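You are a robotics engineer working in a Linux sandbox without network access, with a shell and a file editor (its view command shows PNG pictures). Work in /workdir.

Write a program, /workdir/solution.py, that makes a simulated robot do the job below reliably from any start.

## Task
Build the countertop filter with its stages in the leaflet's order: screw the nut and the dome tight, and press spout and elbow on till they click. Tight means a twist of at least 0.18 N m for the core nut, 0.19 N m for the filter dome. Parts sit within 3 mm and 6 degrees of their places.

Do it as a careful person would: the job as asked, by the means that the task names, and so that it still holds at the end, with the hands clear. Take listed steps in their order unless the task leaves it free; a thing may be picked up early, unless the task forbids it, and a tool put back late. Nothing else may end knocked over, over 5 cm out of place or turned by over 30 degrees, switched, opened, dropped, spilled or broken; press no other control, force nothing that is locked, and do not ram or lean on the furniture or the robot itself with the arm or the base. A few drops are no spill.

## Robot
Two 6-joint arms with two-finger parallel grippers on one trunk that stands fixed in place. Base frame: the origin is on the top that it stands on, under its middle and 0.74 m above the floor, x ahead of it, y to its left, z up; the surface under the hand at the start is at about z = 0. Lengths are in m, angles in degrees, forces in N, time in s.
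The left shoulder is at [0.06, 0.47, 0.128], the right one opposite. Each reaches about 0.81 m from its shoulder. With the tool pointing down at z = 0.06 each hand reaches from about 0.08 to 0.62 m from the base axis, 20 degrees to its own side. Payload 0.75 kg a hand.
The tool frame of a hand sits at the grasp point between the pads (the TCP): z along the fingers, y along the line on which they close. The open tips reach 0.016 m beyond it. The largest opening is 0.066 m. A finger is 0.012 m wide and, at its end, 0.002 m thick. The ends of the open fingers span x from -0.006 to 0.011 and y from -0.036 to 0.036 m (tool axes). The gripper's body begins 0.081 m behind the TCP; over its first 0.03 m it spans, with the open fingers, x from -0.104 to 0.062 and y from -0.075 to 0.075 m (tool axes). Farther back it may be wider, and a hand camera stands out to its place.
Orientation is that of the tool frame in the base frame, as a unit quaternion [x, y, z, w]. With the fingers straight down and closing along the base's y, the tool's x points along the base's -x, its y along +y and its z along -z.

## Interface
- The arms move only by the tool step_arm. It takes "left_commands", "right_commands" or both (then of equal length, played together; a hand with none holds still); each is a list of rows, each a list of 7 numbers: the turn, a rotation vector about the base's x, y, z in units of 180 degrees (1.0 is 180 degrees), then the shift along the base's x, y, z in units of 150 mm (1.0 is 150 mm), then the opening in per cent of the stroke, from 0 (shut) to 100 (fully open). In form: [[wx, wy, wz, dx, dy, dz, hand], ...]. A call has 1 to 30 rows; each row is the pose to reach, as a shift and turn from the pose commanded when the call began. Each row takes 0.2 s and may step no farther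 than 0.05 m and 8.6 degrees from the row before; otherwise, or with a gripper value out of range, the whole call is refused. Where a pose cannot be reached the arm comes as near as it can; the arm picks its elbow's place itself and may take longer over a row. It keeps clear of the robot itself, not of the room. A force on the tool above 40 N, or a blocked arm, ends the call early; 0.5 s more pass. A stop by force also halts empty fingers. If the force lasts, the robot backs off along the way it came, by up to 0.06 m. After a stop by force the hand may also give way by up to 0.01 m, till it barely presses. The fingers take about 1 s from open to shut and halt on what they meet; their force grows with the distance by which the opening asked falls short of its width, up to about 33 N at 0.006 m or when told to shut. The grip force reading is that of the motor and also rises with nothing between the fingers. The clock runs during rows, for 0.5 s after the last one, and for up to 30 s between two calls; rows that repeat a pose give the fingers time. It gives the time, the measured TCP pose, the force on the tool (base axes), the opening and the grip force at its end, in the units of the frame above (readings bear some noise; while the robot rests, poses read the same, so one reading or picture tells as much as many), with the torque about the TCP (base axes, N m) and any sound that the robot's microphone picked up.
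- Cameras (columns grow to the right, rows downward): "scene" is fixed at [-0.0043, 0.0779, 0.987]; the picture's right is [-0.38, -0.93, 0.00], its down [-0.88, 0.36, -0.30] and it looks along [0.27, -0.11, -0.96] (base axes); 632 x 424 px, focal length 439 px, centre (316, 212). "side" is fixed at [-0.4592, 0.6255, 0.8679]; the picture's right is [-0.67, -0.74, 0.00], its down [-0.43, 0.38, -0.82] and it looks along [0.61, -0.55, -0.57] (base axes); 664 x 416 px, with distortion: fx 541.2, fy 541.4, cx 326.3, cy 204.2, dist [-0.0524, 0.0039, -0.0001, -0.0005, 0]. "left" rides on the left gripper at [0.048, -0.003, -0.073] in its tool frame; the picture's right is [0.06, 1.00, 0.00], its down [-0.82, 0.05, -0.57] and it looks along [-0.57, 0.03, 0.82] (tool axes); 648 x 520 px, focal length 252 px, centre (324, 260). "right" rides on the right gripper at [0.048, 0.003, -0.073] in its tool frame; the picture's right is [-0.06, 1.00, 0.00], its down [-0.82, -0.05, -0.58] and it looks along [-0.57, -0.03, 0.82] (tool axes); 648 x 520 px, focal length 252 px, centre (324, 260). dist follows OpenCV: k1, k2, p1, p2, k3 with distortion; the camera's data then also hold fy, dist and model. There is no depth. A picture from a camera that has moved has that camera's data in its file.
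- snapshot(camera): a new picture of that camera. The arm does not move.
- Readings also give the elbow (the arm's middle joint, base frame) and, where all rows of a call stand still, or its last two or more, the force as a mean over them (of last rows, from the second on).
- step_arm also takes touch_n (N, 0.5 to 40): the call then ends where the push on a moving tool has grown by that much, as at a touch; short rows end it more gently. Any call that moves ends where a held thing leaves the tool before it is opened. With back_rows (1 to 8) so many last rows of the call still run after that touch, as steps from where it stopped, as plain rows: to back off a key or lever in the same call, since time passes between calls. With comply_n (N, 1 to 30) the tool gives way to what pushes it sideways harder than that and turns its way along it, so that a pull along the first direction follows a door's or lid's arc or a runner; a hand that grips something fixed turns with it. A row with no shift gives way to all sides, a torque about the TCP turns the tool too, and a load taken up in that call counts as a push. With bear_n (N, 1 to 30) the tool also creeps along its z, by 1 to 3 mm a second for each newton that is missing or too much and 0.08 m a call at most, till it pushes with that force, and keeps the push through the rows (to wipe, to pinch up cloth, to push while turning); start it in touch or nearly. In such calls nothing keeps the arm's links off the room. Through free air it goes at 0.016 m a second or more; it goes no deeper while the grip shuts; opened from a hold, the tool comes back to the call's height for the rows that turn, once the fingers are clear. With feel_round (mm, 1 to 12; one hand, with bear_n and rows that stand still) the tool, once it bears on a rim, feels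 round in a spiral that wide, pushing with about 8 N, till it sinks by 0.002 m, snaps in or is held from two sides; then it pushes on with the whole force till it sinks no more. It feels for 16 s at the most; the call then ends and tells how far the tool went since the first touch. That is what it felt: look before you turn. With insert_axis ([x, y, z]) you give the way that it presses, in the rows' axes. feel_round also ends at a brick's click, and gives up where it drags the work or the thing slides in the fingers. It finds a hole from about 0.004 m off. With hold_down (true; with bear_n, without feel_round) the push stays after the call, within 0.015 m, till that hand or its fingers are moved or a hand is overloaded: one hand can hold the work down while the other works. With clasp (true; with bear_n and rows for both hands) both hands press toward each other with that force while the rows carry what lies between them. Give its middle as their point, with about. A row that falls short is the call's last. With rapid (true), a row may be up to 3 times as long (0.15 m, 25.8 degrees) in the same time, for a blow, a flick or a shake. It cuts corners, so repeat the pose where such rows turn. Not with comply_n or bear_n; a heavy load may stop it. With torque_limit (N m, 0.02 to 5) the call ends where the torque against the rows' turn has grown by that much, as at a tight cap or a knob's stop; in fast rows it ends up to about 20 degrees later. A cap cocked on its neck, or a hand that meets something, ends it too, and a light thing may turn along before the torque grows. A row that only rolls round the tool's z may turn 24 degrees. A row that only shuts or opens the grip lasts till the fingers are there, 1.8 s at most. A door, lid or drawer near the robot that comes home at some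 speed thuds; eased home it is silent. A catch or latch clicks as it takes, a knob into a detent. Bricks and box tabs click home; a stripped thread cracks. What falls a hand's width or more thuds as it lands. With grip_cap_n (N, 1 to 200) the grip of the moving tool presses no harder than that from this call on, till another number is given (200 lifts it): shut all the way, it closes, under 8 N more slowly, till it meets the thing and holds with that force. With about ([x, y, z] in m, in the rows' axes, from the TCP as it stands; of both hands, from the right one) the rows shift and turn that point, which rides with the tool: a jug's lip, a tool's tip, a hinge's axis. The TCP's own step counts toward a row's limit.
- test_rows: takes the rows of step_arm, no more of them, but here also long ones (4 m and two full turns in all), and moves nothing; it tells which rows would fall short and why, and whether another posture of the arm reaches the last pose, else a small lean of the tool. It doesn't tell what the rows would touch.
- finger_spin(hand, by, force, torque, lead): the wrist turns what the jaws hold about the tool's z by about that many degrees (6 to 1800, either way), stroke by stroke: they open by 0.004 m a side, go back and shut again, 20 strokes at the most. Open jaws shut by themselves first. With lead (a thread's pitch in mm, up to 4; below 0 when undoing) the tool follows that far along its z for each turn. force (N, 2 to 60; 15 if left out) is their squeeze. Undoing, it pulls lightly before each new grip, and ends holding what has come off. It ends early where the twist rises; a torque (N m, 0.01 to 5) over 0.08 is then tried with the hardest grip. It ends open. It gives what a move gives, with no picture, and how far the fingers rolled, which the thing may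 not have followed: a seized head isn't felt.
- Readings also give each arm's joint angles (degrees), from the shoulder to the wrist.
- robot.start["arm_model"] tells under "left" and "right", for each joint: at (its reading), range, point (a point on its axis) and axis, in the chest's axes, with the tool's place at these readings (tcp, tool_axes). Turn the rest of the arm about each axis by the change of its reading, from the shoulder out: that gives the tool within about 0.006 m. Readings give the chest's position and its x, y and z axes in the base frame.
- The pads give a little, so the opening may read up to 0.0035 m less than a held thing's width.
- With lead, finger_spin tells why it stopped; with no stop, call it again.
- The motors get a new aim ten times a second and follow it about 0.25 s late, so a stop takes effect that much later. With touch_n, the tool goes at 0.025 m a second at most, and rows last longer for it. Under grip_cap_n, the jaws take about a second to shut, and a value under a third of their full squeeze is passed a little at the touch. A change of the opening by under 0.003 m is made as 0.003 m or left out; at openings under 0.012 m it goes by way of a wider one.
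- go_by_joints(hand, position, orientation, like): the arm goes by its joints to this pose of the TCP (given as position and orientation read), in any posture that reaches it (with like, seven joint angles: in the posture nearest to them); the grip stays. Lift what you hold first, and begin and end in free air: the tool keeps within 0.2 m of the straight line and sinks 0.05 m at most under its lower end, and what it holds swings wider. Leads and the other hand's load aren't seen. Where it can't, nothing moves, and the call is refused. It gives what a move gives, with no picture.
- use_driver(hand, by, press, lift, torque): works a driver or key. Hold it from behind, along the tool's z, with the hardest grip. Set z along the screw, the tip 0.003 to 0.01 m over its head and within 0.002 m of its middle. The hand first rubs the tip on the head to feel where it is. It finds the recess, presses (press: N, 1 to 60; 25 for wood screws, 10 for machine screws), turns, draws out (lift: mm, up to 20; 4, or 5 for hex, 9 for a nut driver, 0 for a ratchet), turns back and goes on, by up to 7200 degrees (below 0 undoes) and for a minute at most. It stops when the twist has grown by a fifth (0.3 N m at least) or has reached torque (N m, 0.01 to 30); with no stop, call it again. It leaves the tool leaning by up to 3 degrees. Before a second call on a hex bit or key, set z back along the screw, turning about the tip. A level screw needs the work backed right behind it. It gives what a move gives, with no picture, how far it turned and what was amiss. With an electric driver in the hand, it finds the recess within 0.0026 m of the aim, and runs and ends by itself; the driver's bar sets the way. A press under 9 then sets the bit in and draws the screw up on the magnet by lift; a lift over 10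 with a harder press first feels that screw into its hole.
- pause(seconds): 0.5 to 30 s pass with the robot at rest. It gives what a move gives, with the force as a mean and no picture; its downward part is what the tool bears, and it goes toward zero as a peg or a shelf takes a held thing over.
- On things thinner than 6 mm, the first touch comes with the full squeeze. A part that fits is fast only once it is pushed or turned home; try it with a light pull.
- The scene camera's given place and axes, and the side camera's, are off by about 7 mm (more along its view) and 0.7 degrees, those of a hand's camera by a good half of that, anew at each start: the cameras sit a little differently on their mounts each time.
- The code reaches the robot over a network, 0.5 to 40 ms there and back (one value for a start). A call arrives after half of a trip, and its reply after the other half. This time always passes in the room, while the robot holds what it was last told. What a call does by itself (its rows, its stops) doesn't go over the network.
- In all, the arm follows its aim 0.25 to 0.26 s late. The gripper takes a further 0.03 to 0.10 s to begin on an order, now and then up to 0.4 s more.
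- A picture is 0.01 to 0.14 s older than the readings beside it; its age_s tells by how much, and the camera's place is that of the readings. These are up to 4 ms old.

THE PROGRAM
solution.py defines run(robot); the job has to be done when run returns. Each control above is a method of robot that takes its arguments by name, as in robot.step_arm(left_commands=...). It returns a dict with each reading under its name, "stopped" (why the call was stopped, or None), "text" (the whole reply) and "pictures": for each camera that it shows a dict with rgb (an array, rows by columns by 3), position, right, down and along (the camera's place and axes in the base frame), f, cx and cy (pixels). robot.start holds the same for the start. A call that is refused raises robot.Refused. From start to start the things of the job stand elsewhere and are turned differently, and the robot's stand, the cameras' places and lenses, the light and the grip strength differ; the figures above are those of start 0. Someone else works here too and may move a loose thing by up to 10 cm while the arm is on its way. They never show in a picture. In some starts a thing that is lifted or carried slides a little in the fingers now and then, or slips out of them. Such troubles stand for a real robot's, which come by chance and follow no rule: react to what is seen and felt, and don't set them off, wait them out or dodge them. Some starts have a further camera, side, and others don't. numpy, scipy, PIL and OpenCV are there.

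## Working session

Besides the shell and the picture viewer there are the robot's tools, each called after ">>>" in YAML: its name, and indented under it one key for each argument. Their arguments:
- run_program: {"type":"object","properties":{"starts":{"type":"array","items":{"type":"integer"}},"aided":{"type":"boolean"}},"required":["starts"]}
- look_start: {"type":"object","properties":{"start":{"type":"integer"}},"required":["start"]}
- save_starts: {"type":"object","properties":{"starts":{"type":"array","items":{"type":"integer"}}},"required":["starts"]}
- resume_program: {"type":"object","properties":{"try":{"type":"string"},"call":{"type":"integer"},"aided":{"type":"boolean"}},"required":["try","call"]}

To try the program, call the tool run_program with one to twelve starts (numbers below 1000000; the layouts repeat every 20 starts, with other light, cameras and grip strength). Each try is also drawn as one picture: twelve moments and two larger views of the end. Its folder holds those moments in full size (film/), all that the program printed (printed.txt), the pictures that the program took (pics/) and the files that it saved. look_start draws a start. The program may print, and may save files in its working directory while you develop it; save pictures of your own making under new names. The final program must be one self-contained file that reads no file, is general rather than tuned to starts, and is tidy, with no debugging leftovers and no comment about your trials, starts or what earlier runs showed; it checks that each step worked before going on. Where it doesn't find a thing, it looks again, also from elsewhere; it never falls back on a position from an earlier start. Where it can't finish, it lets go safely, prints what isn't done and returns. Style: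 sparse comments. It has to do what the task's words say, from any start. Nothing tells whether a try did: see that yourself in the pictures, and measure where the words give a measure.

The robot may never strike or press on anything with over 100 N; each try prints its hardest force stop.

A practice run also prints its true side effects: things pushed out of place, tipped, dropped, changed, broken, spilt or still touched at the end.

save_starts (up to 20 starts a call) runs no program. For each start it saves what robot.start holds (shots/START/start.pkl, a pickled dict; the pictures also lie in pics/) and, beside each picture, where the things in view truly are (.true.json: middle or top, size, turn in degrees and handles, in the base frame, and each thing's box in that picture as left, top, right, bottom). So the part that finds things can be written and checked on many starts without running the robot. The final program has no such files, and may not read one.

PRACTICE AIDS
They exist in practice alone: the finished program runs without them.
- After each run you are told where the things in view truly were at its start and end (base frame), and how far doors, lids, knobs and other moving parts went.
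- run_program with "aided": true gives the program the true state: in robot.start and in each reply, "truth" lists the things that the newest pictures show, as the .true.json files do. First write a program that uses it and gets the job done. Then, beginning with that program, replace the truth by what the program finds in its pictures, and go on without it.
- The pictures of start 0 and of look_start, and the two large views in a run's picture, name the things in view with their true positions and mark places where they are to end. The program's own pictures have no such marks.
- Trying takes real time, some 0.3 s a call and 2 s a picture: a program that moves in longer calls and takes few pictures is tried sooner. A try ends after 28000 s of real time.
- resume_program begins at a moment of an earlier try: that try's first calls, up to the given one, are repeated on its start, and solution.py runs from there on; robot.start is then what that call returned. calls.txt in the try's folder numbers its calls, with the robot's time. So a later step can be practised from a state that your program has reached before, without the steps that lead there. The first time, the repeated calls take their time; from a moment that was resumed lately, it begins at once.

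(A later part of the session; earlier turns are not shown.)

View /workdir/v/a.png

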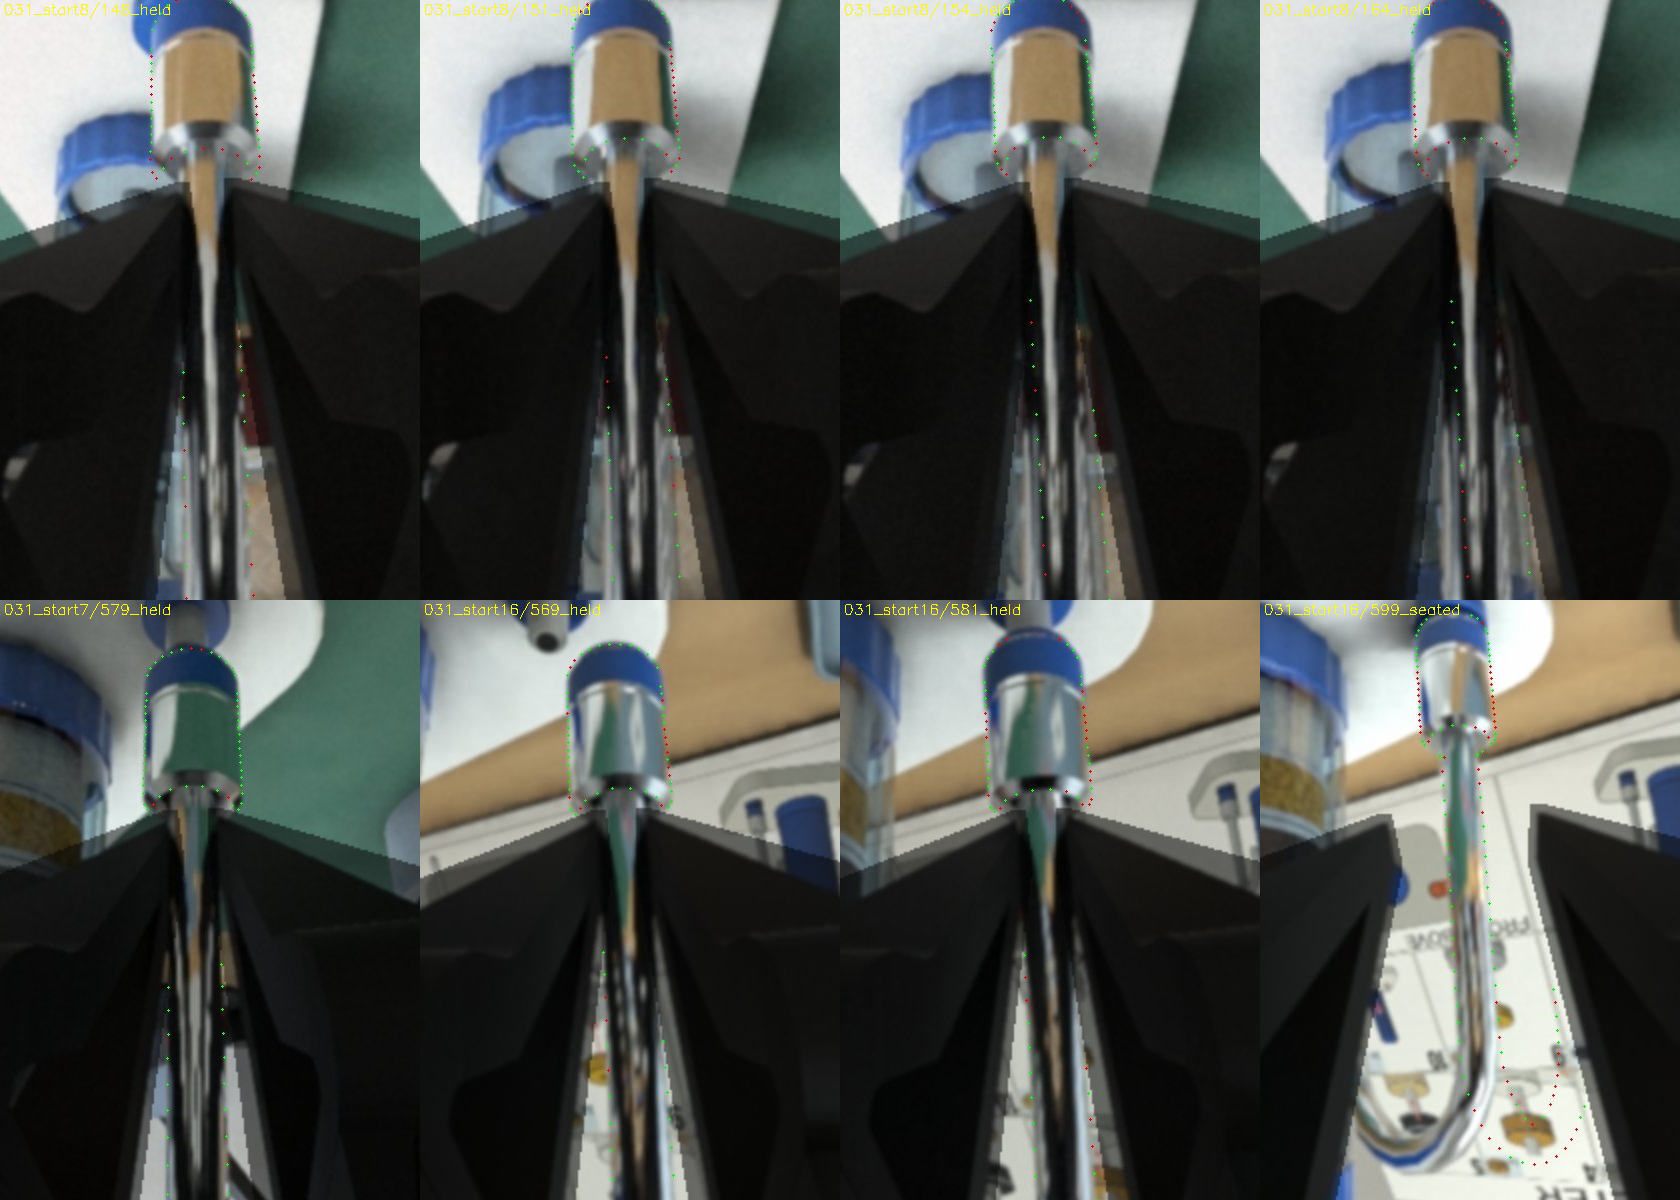

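```bash
cd /workdir; for s in 0 16 7 10 13 14 3 5 8 1 4 12; do echo "== $s" $(grep "spot spout\|  spout q\| [0-9.]* spout q" runs/031_start$s/log.txt | sed 's/  */ /g; s/\[ /[/g' | awk '{printf "%s: ", $1; for(i=3;i<=NF;i++) if($i!="tilt"&&$i!="c") printf "%s ", $i; printf "\n"}' | sed 's/moved.*//; s/$/;/' | head -5); done; ls runs/031_start16/fits | grep spout
```

```text
== 0 279: spot spout q 0.88 n 165 0.77 [385.2 -356.47 3.78] [-2.96 -0.34] yaw -86.6 ; 585: spout q 0.88 n 142 0.77 [384.11 -354.16 3.68] [-2.75 0.28] yaw -85.9 ;
== 16 262: spot spout q 0.84 n 127 0.82 [379.25 -376.69 3.43] [0.61 0.86] yaw 126.0 ; 555: spot spout q 0.92 n 133 0.80 [399.22 -362.8 4.06] [-0.91 0.83] yaw -8.9 ; 559: spout q 0.57 n 163 0.82 [396.75 -364.44 2.74] [-1.34 0.95] yaw -8.9 ;
== 7 259: spot spout q 0.89 n 159 0.78 [378.4 -366.83 3.39] [-0.22 0.04] yaw -89.3 ; 544: spout q 0.85 n 145 0.76 [385.93 -364.29 1.17] [-2.24 -0.46] yaw -94.2 ; 546: spout q 0.86 n 145 0.82 [385.99 -364.37 1.36] [-2.13 -0.7 ] yaw -92.0 ; 638: spot spout q 0.40 n 170 0.32 [255.68 -377.69 4.36] [2.36 -0.98] yaw 15.7 ; 640: spot spout q 0.44 n 129 0.29 [258.6 -378.82 4.22] [1.82 -0.72] yaw -40.2 ;
== 10 20: spot spout q 0.88 n 165 0.76 [391.22 -372.25 3.94] [-2.22 -0.28] yaw -92.3 ; 125: spout q 0.86 n 116 0.72 [392.42 -371.73 3.48] [-1.84 -0.21] yaw -92.2 ;
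== 13 20: spot spout q 0.90 n 167 0.72 [399.04 -372.29 3.76] [-2.27 -0.05] yaw -86.4 ; 118: spout q 0.84 n 139 0.76 [398.58 -372.45 3.98] [-1.73 0.05] yaw -86.2 ;
== 14 20: spot spout q 0.93 n 160 0.71 [376. -381.01 3.48] [-1.4 -0.43] yaw -89.6 ; 187: spout q 0.88 n 119 0.77 [380.31 -381.16 2.69] [-1.21 -0.05] yaw -89.8 ;
== 3 20: spot spout q 0.81 n 140 0.63 [338.36 -258.17 4.01] [-1.86 0.39] yaw -90.6 ; 122: spout q 0.83 n 139 0.55 [337.83 -256.89 3.13] [-2.44 0.55] yaw -89.9 ;
== 5 20: spot spout q 0.84 n 162 0.56 [409.1 -365.64 3.77] [-1.08 0.52] yaw -84.1 ; 151: spout q 0.85 n 146 0.65 [409.13 -365.16 3.04] [-2.77 -0.28] yaw -85.4 ;
== 8 20: spot spout q 0.84 n 167 0.77 [383.68 -370.49 4.31] [-2.24 -0.13] yaw -92.6 ; 141: spout q 0.78 n 142 0.82 [384.48 -368.47 3.63] [-2.29 0.1 ] yaw -92.1 ;
== 1 20: spot spout q 0.97 n 143 0.80 [386.99 -399.28 3.53] [-1.35 -0.07] yaw -84.0 ; 135: spout q 0.73 n 143 0.73 [388.33 -401.77 -0.32] [-2.18 -0.31] yaw -89.0 ; 153: spot spout q 0.96 n 111 0.63 [387.71 -399.17 3.79] [1.26 0.05] yaw -83.6 ; 155: spot spout q 0.89 n 164 0.72 [388.71 -399.26 4.24] [-2.6 -0.31] yaw -82.6 ; 159: spout q 0.85 n 144 0.69 [388.49 -400.45 2.61] [-3.13 -0.66] yaw -83.7 ;
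== 4 20: spot spout q 0.85 n 168 0.77 [380.75 -379.99 4.14] [-2.2 0.25] yaw -96.6 ; 120: spout q 0.84 n 166 0.78 [380.63 -379.07 4.31] [-2.38 0.31] yaw -96.0 ;
== 12 20: spot spout q 0.76 n 123 0.77 [386.76 -323.22 3.72] [0.41 1.03] yaw -90.9 ; 20: spot spout q 0.65 n 65 0.27 [409.86 -339.13 3.88] [0.27 -1.4 ] yaw -119.1 ; 22: spot spout q 0.82 n 167 0.74 [387.57 -321.37 4. ] [-2.04 0.17] yaw -91.4 ; 134: spout q 0.79 n 141 0.76 [387.57 -319.6 4. ] [-2.06 0.79] yaw -90.6 ;
262_spot_spout.jpg
555_spot_spout.jpg
559_spout.jpg
```

```bash
cd /workdir; ls; wc -l src/*; cat src/1_* src/2_* src/3_*
```

```text
exp
pics
runs
shots
solution.py
src
src_030
start0
tools
v
   68 src/0_dev.txt
  115 src/1_geometry.py
  184 src/2_shapes.py
  212 src/3_vision.py
  287 src/4_arm.py
   89 src/5_parts.py
  155 src/6_job.py
  172 src/7_sight.py
  186 src/8_work.py
  217 src/9_job.py
 1685 total
"""Builds the countertop filter: seal, five stages, plate, nut, dome, spout and inlet elbow.

Poses are 4 x 4 matrices in the base frame. Lengths are in m, angles in degrees.
"""
import itertools

import cv2
import numpy as np
from scipy.optimize import least_squares
from scipy.spatial.transform import Rotation

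X, Y, Z = np.eye(3)
ORIGIN, FLAT = np.zeros(3), X + Y


class Trouble(Exception):
    """A step did not work out."""


def unit(v):
    return v / (np.linalg.norm(v, axis=-1, keepdims=True) + 1e-12)


def frame(position=ORIGIN, axes=np.eye(3)):
    position, axes = np.asarray(position, float), np.asarray(axes, float)
    pose = np.zeros(np.broadcast_shapes(position.shape[:-1], axes.shape[:-2]) + (4, 4))
    pose[..., :3, :3], pose[..., :3, 3], pose[..., 3, 3] = axes, position, 1
    return pose


def rotation(vector):
    vector = np.asarray(vector, float)
    matrices = Rotation.from_rotvec(vector.reshape(-1, 3)).as_matrix()
    return matrices.reshape(vector.shape[:-1] + (3, 3))


def turned(axis, degrees):
    return frame(ORIGIN, rotation(np.radians(degrees)[..., None] * axis))


def inverse(pose):
    return np.linalg.inv(pose)


def rotate(pose, vectors):
    return vectors @ np.swapaxes(pose[..., :3, :3], -1, -2)


def transform(pose, points):
    return rotate(pose, points) + (pose[..., None, :3, 3] if np.ndim(points) > 1 else pose[..., :3, 3])


def nudge(pose, change):
    """Turns a pose about its own origin by change[:3] (radians) and shifts it by change[3:]."""
    change = np.asarray(change, float)
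    return frame(pose[..., :3, 3] + change[..., 3:], rotation(change[..., :3]) @ pose[..., :3, :3])


def gap(a, b):
    """The change that nudges pose a onto pose b."""
    turn = b[..., :3, :3] @ np.swapaxes(a[..., :3, :3], -1, -2)
    vector = Rotation.from_matrix(turn.reshape(-1, 3, 3)).as_rotvec().reshape(turn.shape[:-1])
    return np.concatenate([vector, b[..., :3, 3] - a[..., :3, 3]], -1)


def raised(pose, height):
    return frame(height * Z) @ pose


def heading(vector):
    return np.degrees(np.arctan2(vector[..., 1], vector[..., 0]))


def facing(tool):
    """The yaw of a hand whose fingers close on a level line."""
    return heading(tool[..., :, 1]) - 90


def angle(a, b):
    return np.degrees(np.arccos(np.clip((unit(a) * unit(b)).sum(-1), -1, 1)))


def wrap(degrees):
    return (degrees + 180) % 360 - 180


def upright(position, yaw=0.0):
    return frame(position) @ turned(Z, yaw)


def pointing(position, yaw, lean):
    """A tool pose with the fingers down, leant so that they point along yaw with the camera low."""
    return upright(position, yaw) @ turned(Y, 180.0 - np.asarray(lean))


def placed(solids, pose):
    return [(*transform(pose, np.array([a, b])), radius) for a, b, radius in solids]


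def distance(points, solids):
    """The least distance of each set of points from these cylinders."""
    least = np.full(points.shape[:-2], np.inf)
    for a, b, radius in solids:
        axis, length = unit(b - a), np.linalg.norm(b - a)
        along = (points - a) @ axis
        aside = np.sqrt(np.maximum(((points - a) ** 2).sum(-1) - along ** 2, 0)) - radius
        beyond = np.abs(along - length / 2) - length / 2
        apart = np.hypot(np.maximum(aside, 0), np.maximum(beyond, 0)) + np.minimum(np.maximum(aside, beyond), 0)
        least = np.minimum(least, apart.min(-1))
    return least


def spread(turn, shift):
    """Standard deviations of a pose, from degrees and millimetres (one number or three)."""
    return np.r_[np.radians(turn) * np.ones(3), np.asarray(shift) / 1000 * np.ones(3)]


# Colours as log(R/G), log(B/G), log(G), each with its tolerance.
COLOURS = {
    'red': ((0.87, -0.03, 4.5), (0.22, 0.1, 0.6)),
    'white': ((-0.02, -0.01, 5.5), (0.07, 0.08, 0.35)),
    'gold': ((0.15, -0.56, 5.2), (0.09, 0.16, 0.5)),
    'black': ((-0.06, 0.04, 4.25), (0.08, 0.09, 0.4)),
    'pink': ((0.33, -0.03, 4.95), (0.1, 0.08, 0.5)),
    'green': ((-0.35, -0.24, 5.2), (0.11, 0.1, 0.45)),
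    'grey': ((-0.08, 0.05, 4.9), (0.07, 0.08, 0.4)),
    'slate': ((-0.17, 0.05, 4.25), (0.1, 0.08, 0.45)),
    'yellow': ((0.14, -1.1, 5.1), (0.12, 0.3, 0.6)),
    'blue': ((-0.55, 0.6, 4.4), (0.28, 0.25, 0.8)),
    'orange': ((0.7, -0.75, 4.6), (0.22, 0.25, 0.6)),
}


def spokes(axis, count):
    first = unit(np.cross(axis, Y if abs(axis[1]) < 0.9 else X))
    a = np.linspace(0, 2 * np.pi, count, endpoint=False)[:, None]
    return np.cos(a) * first + np.sin(a) * np.cross(axis, first)


class Shape:
    """What a thing looks like: edges, coloured spots, and cylinders that hide what is behind.

    An edge sample shows while both of its normals face the camera. With a radius, it stands for
    the outline of a round bar along its tangent. The true edges may be off by the roughness.
    """

    def __init__(self, roughness=0.0):
        self.roughness = roughness
        self.edges = np.zeros((0, 13))
        self.spots = {}
        self.solids = []

    def edge(self, points, tangents, radius=0.0, normal=ORIGIN, other=ORIGIN):
        columns = np.broadcast_arrays(points, tangents, normal, other)
        self.edges = np.r_[self.edges, np.c_[np.hstack(columns), np.full(len(points), radius)]]

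    def rim(self, centre, radius, count, face=1, wall=0):
        """A level circle, seen from above (or below) and, with wall, only its near or far half."""
        out = spokes(Z, count)
        self.edge(centre + radius * out, np.cross(Z, out), 0.0, face * Z, wall * out)
        return self

    def bar(self, points, radius):
        tangents = unit(np.gradient(points, axis=0))
        self.edge(points, tangents, radius)
        self.edge(points, -tangents, radius)
        return self

    def paint(self, colour, points, normals):
        spots = np.hstack(np.broadcast_arrays(points, normals))
        self.spots[colour] = np.r_[self.spots.get(colour, np.zeros((0, 6))), spots]

    def lathe(self, profile, count):
        """The outline of a body that is round about z, from its profile: (radius, height) going up."""
        profile = np.array([(0, profile[0][1]), *profile, (0, profile[-1][1])])
        normals, out = unit(np.diff(profile, axis=0))[:, ::-1] * [1, -1], spokes(Z, count)
        faces = [radial * out + axial * Z for radial, axial in normals]
        for (radius, height), below, above in zip(profile[1:], faces, faces[1:]):
            for sign in (1, -1):
                self.edge(radius * out + height * Z, np.cross(Z, out), 0.0, sign * below, -sign * above)
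        radius, widest = profile[:, 0].max(), profile[profile[:, 0] == profile[:, 0].max(), 1]
        a, b = widest.min() * Z, widest.max() * Z
        if (along := round(count * (b - a)[2] / radius / 6)) > 1:
            self.bar(np.linspace(a, b, along + 2)[1:-1], radius)
        return self

    def fill(self, colour, low, high, radius):
        """Makes a cylinder about z solid and paints it."""
        self.paint(colour, high * Z + 0.65 * radius * spokes(Z, 10), Z)
        self.paint(colour, low * Z + 0.65 * radius * spokes(Z, 10), -Z)
        if high - low > 0.4 * radius:
            self.paint(colour, (low + high) / 2 * Z + radius * spokes(Z, 8), spokes(Z, 8))
        self.solids.append((low * Z, high * Z, radius))
        return self

    def add(self, other, pose):
        e = other.edges
        turned_columns = [rotate(pose, e[:, k:k + 3]) for k in (3, 6, 9)]
        self.edges = np.r_[self.edges, np.hstack([transform(pose, e[:, :3]), *turned_columns, e[:, 12:]])]
        for colour, spots in other.spots.items():
            self.paint(colour, transform(pose, spots[:, :3]), rotate(pose, spots[:, 3:]))
        self.solids += [(*transform(pose, np.array([a, b])), r) for a, b, r in other.solids]
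        return self


def washer_shape(colour, radius, height):
    chamfer, hole = 0.0005, 0.0064
    inner = radius - chamfer
    shape = Shape().lathe([(inner, 0), (radius, chamfer), (radius, height - chamfer), (inner, height)], 48)
    shape.rim(height * Z, inner, 24, wall=1).rim(height * Z, hole, 24).rim(ORIGIN, hole, 12, -1)
    return shape.fill(colour, 0, height, inner)


def stage_shape(colour):
    shape = Shape().rim(0.0199 * Z, 0.0216, 48).rim(0.0199 * Z, 0.00635, 24).rim(ORIGIN, 0.0216, 42, -1)
    for height in (0, 0.0025, 0.0175):
        shape.rim(height * Z, 0.02195, 36, wall=1)
    return shape.bar(np.linspace(0.005 * Z, 0.015 * Z, 4), 0.0216).fill(colour, 0, 0.0199, 0.0216)


def nut_shape():
    shape = Shape().rim(0.014 * Z, 0.01385, 48).rim(0.014 * Z, 0.0041, 24).rim(0.0042 * Z, 0.01385, 36, wall=1)
    return shape.fill('yellow', 0, 0.014, 0.0135)


SLAB_TOP, BOSS_TOP, STUD_TOP, COLLAR_TOP, NIPPLE_TOP = 0.024, 0.038, 0.164, 0.0294, 0.0433
OUTLET, INLET = np.array([0.062, -0.02, 0]), np.array([-0.062, 0.02, 0])


def base_shape():
    shape, fillet, corner = Shape(), 0.0026, 0.0257
    centres = np.array([[1, 1, 0], [-1, 1, 0], [-1, -1, 0], [1, -1, 0]]) * [0.085 - corner, 0.06 - corner, 0]
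    for k, centre in enumerate(centres):
        side = np.linspace(centre, centres[(k + 1) % 4], 14 if k % 2 else 24)
        a = np.radians(90 * k + np.r_[np.linspace(10, 80, 6), np.full(len(side), 90)])
        out = np.c_[np.cos(a), np.sin(a), 0 * a]
        points = np.r_[np.tile(centre, (6, 1)), side] + (corner - fillet) * out
        shape.edge(points + (SLAB_TOP - fillet) * Z, np.cross(Z, out), fillet, Z, -out)
        shape.edge(points + (0.0022 + fillet) * Z, np.cross(Z, out), fillet, Z, out)
        shape.paint('white', np.array([centre, centre * [0.4, 1.3, 1]]) + SLAB_TOP * Z, Z)
    shape.rim(0.0366 * Z, 0.025, 30)
    shape.rim(SLAB_TOP * Z, 0.025, 30, wall=1)
    shape.bar(np.linspace(0.06 * Z, 0.144 * Z, 16), 0.0058)
    shape.bar(np.linspace(0.151 * Z, 0.161 * Z, 6), 0.0037)
    shape.rim(STUD_TOP * Z, 0.0032, 14, wall=-1)
    shape.solids += [(SLAB_TOP * Z, 0.0366 * Z, 0.025), (BOSS_TOP * Z, 0.147 * Z, 0.0058)]
    for port, colour in ((OUTLET, 'blue'), (INLET, 'orange')):
        shape.rim(port + COLLAR_TOP * Z, 0.0104, 20, wall=-1)
        shape.rim(port + SLAB_TOP * Z, 0.0104, 20, wall=1)
        shape.rim(port + NIPPLE_TOP * Z, 0.0026, 10)
        shape.paint(colour, port + COLLAR_TOP * Z + 0.0075 * spokes(Z, 6), Z)
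    return shape


def dome_shape():
    shape = Shape(0.0004).lathe([(0.029, 0), (0.029, 0.0175)], 42).rim(0.0175 * Z, 0.0253, 36)
    shape.paint('blue', 0.009 * Z + 0.029 * spokes(Z, 16), spokes(Z, 16))
    shape.lathe([(0.0289, 0.1448), (0.0289, 0.1592), (0.0254, 0.163)], 42).fill('blue', 0.1448, 0.163, 0.0254)
    return shape.bar(np.linspace(0.03 * Z, 0.135 * Z, 12), 0.0289)


def cap_shape():
    """The top of the dome, which shows more clearly than its glass."""
    shape = Shape(0.0004).rim(0.1608 * Z, 0.0283, 48).rim(0.1448 * Z, 0.0283, 48, wall=1)
    return shape.fill('blue', 0.1448, 0.1608, 0.0254)


def tube_shape():
    """The spout above its sleeve. The hook reaches along -y."""
    a = np.radians(np.linspace(0, 180, 24))[:, None]
    hook = 0.1106 * Z + 0.0282 * (np.sin(a) * Z + (np.cos(a) - 1) * Y)
    tail = np.linspace(hook[-1], hook[-1] * Y + 0.097 * Z, 4)[1:]
    line = np.r_[np.linspace(0.038 * Z, 0.1106 * Z, 18, endpoint=False), hook, tail]
    shape, joints = Shape().bar(line, 0.0047), line[[0, 19, 23, 27, 31, 35, 39, -1]]
    shape.solids = [(a, b, 0.0047) for a, b in zip(joints, joints[1:])]
    return shape


def sleeve_shape():
    shape = Shape().lathe([(0.0077, 0), (0.01, 0.0023), (0.01, 0.032), (0.008, 0.034)], 30)
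    return shape.rim(0.034 * Z, 0.008, 16, wall=1)


def socket_shape():
    """The tray's socket with the foot of the spout in it."""
    shape = Shape().lathe([(0.014, 0), (0.014, 0.0275)], 36).bar(np.linspace(0.038 * Z, 0.06 * Z, 6), 0.0047)
    shape.solids = [(ORIGIN, 0.0275 * Z, 0.014)]
    shape.paint('slate', 0.013 * Z + 0.014 * spokes(Z, 12), spokes(Z, 12))
    return shape.rim(0.034 * Z, 0.008, 16, wall=1).rim(0.032 * Z, 0.01, 16, wall=1)


def elbow_shape():
    """The branch points along -x."""
    shape = sleeve_shape().fill('orange', 0, 0.034, 0.009)
    branch = Shape().rim(0.0255 * Z, 0.0096, 24).rim(0.0255 * Z, 0.0096, 24, -1, 1)
    branch.rim(0.0282 * Z, 0.0077, 24).rim(0.0282 * Z, 0.005, 14).bar(np.linspace(0.011 * Z, 0.023 * Z, 7), 0.0096)
    branch.paint('orange', 0.017 * Z + 0.0096 * spokes(Z, 12), spokes(Z, 12))
    branch.solids += [(ORIGIN, 0.0255 * Z, 0.0096), (ORIGIN, 0.0282 * Z, 0.0077)]
    return shape.add(branch, frame(0.0232 * Z) @ turned(Y, -90))


class View:
    """One picture, with the pose of its camera (x right, y down, z along)."""

    def __init__(self, picture):
        axes = np.c_[picture['right'], picture['down'], picture['along']]
        self.place = frame(picture['position'], Rotation.from_matrix(axes).as_matrix())
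        self.focal, self.centre = picture['f'], np.array([picture['cx'], picture['cy']]) - 0.5
        self.image = cv2.GaussianBlur(picture['rgb'].astype(np.float32), (0, 0), 0.7)
        self.free = np.zeros(self.image.shape[:2], bool)
        self.free[4:-4, 4:-4] = True
        self.cache = {}

    def pixels(self, points):
        """Projects points that are given in the camera's own frame."""
        return points[..., :2] / np.maximum(points[..., 2:], 1e-3) * self.focal + self.centre

    def project(self, points):
        return self.pixels(transform(inverse(self.place), points))

    def index(self, pixels):
        rows, columns = self.free.shape
        return (np.clip(pixels[..., 1] + 0.5, 0, rows - 1).astype(int),
                np.clip(pixels[..., 0] + 0.5, 0, columns - 1).astype(int))

    def cover(self, points, margin=3):
        """Leaves out the part of the picture that lies behind the hull of these points."""
        mask = np.zeros(self.free.shape, np.uint8)
        hull = cv2.convexHull(np.clip(self.project(points), -5000, 5000).astype(np.int32))
        cv2.fillConvexPoly(mask, hull, 1)
        self.free &= cv2.dilate(mask, np.ones((2 * margin + 1,) * 2, np.uint8)) == 0

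    def edge_field(self, blur):
        """Edge strength (0 to 1) times the unit number at twice the angle of the edge's normal."""
        if blur not in self.cache:
            smooth = cv2.GaussianBlur(self.image, (0, 0), blur)
            slope = cv2.Sobel(smooth, cv2.CV_32F, 1, 0) + 1j * cv2.Sobel(smooth, cv2.CV_32F, 0, 1)
            field = (slope ** 2).sum(2) * (blur * 0.31 / (smooth.mean(2) + 25)) ** 2
            self.cache[blur] = (field / (np.abs(field) + 0.02)).astype(np.complex64)
        return self.cache[blur]

    def likeness(self, colour):
        if colour not in self.cache:
            red, green, blue = np.moveaxis(np.log(cv2.GaussianBlur(self.image, (0, 0), 1.0) + 10), 2, 0)
            mean, tolerance = np.float32(COLOURS[colour])
            off = (np.dstack([red - green, blue - green, green]) - mean) / tolerance
            self.cache[colour] = 1 / (1 + (off ** 2).sum(2) / 6) ** 3
        return self.cache[colour]


def outline(edges, local):
    """Edge points, normals of their planes of sight and visibility, in the camera's frame."""
    points = transform(local, edges[:, :3])
    across = unit(np.cross(points, rotate(local, edges[:, 3:6])))
    sight = unit(points)
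    shows = points[..., 2] > 0.015
    for normal in (edges[:, 6:9], edges[:, 9:12]):
        shows &= (rotate(local, normal) * sight).sum(-1) < 0.96 - np.linalg.norm(normal, axis=1)
    sine = np.minimum(edges[:, 12:] / np.linalg.norm(points, axis=-1, keepdims=True), 0.9)
    return points + edges[:, 12:] * (across * np.sqrt(1 - sine ** 2) - sight * sine), across, shows


def hidden(points, eye, solids):
    steps = np.r_[0.002:0.02:0.002, 0.02:0.16:0.004][:, None, None]
    samples = points + steps * unit(eye - points)
    behind = np.zeros(len(points), bool)
    for a, b, radius in solids:
        axis = unit(b - a)
        along = (samples - a) @ axis
        aside = np.linalg.norm(samples - a - along[..., None] * axis, axis=-1)
        behind |= ((along > 3e-4) & (along < np.linalg.norm(b - a) - 3e-4) & (aside < radius - 6e-4)).any(0)
    return behind


def colour_match(view, shape, poses):
    local = (inverse(view.place) @ poses).astype(np.float32)
    total = np.ones(len(poses))
    for colour, spots in shape.spots.items():
        points = transform(local, spots[:, :3])
        at = view.index(view.pixels(points))
        seen = ((rotate(local, spots[:, 3:]) * unit(points)).sum(-1) < -0.15) & view.free[at]
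        total *= ((view.likeness(colour)[at] * seen).sum(1) + 0.25) / (seen.sum(1) + 1)
    return total ** (1 / max(len(shape.spots), 1))


def edge_match(view, edges, poses, blur):
    scores = []
    for chunk in np.array_split(poses, 1 + len(poses) * len(edges) // 200000):
        points, across, shows = outline(edges.astype(np.float32), (inverse(view.place) @ chunk).astype(np.float32))
        at = view.index(view.pixels(points))
        normal = unit(across[..., :2])
        agree = (view.edge_field(blur)[at] * (normal[..., 0] - 1j * normal[..., 1]) ** 2).real
        seen = shows & view.free[at]
        scores.append((agree * seen).sum(1) / np.maximum(seen.sum(1), 0.5 * shows.sum(1) + 1))
    return np.maximum(np.concatenate(scores), 0)


def match(view, shape, poses, size, samples=100):
    """How well each of the poses fits the picture, overlooking errors of about this size."""
    shown = outline(shape.edges, inverse(view.place) @ poses[::1 + len(poses) // 12])[2].any(0)
    edges = np.random.default_rng(0).permutation(shape.edges[shown])[:samples]
    away = np.linalg.norm(poses[:, :3, 3].mean(0) - view.place[:3, 3])
    blur = float(np.clip(np.round(size * view.focal / away), 1, 5))
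    colour, scores = colour_match(view, shape, poses), np.zeros(len(poses))
    likely = colour >= 0.35 * colour.max()
    scores[likely] = edge_match(view, edges, poses[likely], blur) * colour[likely]
    return scores


def search(view, shape, guess, sigma, count):
    """Likely poses about a guess, by random sampling in rounds that narrow down."""
    random = np.random.default_rng(0)
    changes, likely = np.zeros((1, 6)), []
    for scale, size in ((1, 0.002), (0.4, 0.0013), (0.15, 0.0007)):
        trials = changes[random.integers(len(changes), size=count)] + scale * random.normal(size=(count, 6))
        trials = np.r_[changes, trials]
        scores = match(view, shape, nudge(guess, trials * sigma), size) * np.exp(-0.01 * (trials ** 2).sum(1))
        changes = trials[np.argsort(-scores)[:8]]
        likely = [*changes[:1 if likely else 3], *likely]
    return nudge(guess, np.array(likely) * sigma)


def nearest_edges(view, pixels, normals, width):
    """Offsets along the normals to the most likely edges, and those edges' contrast."""
    steps = np.arange(-width - 1.5, width + 1.6, 0.5)
    profile = 0
    for aside in (-1, 0, 1):
        grid = pixels[:, None] + steps[:, None] * normals[:, None] + aside * normals[:, None, ::-1] * [1, -1]
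        profile += cv2.remap(view.image, grid.astype(np.float32), None, cv2.INTER_CUBIC,
                             borderMode=cv2.BORDER_REPLICATE) / 3
    slope = np.linalg.norm(profile[:, 2:] - profile[:, :-2], axis=2) / (profile.mean((1, 2))[:, None] + 25)
    before, here, after, steps = slope[:, :-2], slope[:, 1:-1], slope[:, 2:], steps[2:-2]
    merit = ((here >= before) & (here > after)) * np.sqrt(here) * np.exp(-0.5 * (steps / width) ** 2)
    best = np.arange(len(pixels)), merit.argmax(1)
    bend = np.minimum(before[best] - 2 * here[best] + after[best], -1e-9)
    offsets = steps[best[1]] + np.clip(0.25 * (before[best] - after[best]) / bend, -0.5, 0.5)
    return offsets, here[best] * (merit[best] > 0)


class Fit:
    """A pose drawn onto the edges in a picture; quality is the share of edges that were found."""

    def __init__(self, view, shape, start, sigma, prior):
        self.pose, self.quality, self.colour, self.count = start, 0.0, 0.0, 0
        for width in (5, 3, 2, 2):
            if not (measured := self.measure(view, shape, width)):
                return
            slopes, offsets, weights = measured
            slopes, change = slopes * sigma, np.zeros(6)
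            for k in range(6):
                scale = max(0.4, 0.5 * width * 0.7 ** k)
                robust = weights / (1 + ((offsets - slopes @ change) / scale) ** 2) ** 2 / 0.36
                normal = slopes.T @ (slopes * robust[:, None]) + np.eye(6)
                change = np.linalg.solve(normal, slopes.T @ (robust * offsets) + gap(self.pose, prior) / sigma)
            self.pose = nudge(self.pose, change * sigma)
        self.count = len(offsets)
        self.quality = np.mean((np.abs(offsets - slopes @ change) < 1.0) & (weights > 0.08))
        self.information = normal / np.outer(sigma, sigma)
        self.colour = colour_match(view, shape, self.pose[None])[0]

    def measure(self, view, shape, width):
        local = inverse(view.place) @ self.pose
        points, across, seen = outline(shape.edges, local)
        pixels = view.pixels(points)
        seen &= view.free[view.index(pixels)]
        seen[seen] = ~hidden(transform(inverse(local), points[seen]), inverse(local)[:3, 3], shape.solids)
        if not seen.any():
            return None
        points, across = points[seen], across[seen]
        offsets, contrast = nearest_edges(view, pixels[seen], unit(across[:, :2]), width)
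        gain = view.focal / points[:, 2] / np.linalg.norm(across[:, :2], axis=1)
        pull = rotate(view.place, across * gain[:, None])
        arms = transform(view.place, points) - self.pose[:3, 3]
        self.marks = getattr(self, 'marks', {}); self.marks[id(view)] = pixels[seen], offsets, contrast  #D
        fine = 1 / np.hypot(1, 1.5 * shape.roughness * gain)
        return np.c_[np.cross(arms, pull), pull] * fine[:, None], offsets * fine, np.clip(contrast / 0.12, 0, 1) ** 2


def refine(view, shape, guess, sigma, count=1500, slack=1):
    starts = [*search(view, shape, guess, sigma, count), guess]
    return max((Fit(view, shape, start, slack * sigma, guess) for start in starts), key=lambda fit: fit.quality)


def locate(view, shape, guess, near, far, slack=1):
    """The fit near a guess or, if that is poor and there is a clearly better one, farther from it."""
    fit = refine(view, shape, guess, near, 1500, slack)
    if fit.quality < 0.7 and (other := refine(view, shape, guess, far, 8000, slack)).quality > fit.quality + 0.07:
        log('   (wide search, near had %.2f)' % fit.quality)  #D
        return other
    return fit


def scan(view, shape, low, high, height, yaws, step, keep=4):
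    """The best upright poses, well apart, of a thing that stands in this rectangle."""
    xs, ys = np.meshgrid(np.arange(low[0], high[0], step), np.arange(low[1], high[1], step))
    places = np.c_[xs.ravel(), ys.ravel(), np.full(xs.size, height)]
    middle = shape.edges[:, :3].mean(0)[2] * Z
    places = places[view.free[view.index(view.project(places + middle))]]
    if not len(places):
        return []
    poses = np.concatenate([upright(places, yaw) for yaw in yaws])
    if shape.spots:
        colour = np.concatenate([colour_match(view, shape, c) for c in np.array_split(poses, 1 + len(poses) // 20000)])
        poses = poses[np.argsort(-colour)[:20000]]
    scores = match(view, shape, poses, step / 2, 110)
    found = []
    while len(found) < keep and scores.max() > 0:
        best = poses[scores.argmax()]
        found.append((scores.max(), best))
        scores[np.linalg.norm(poses[:, :3, 3] - best[:3, 3], axis=1) < 0.02] = 0
    return found
```

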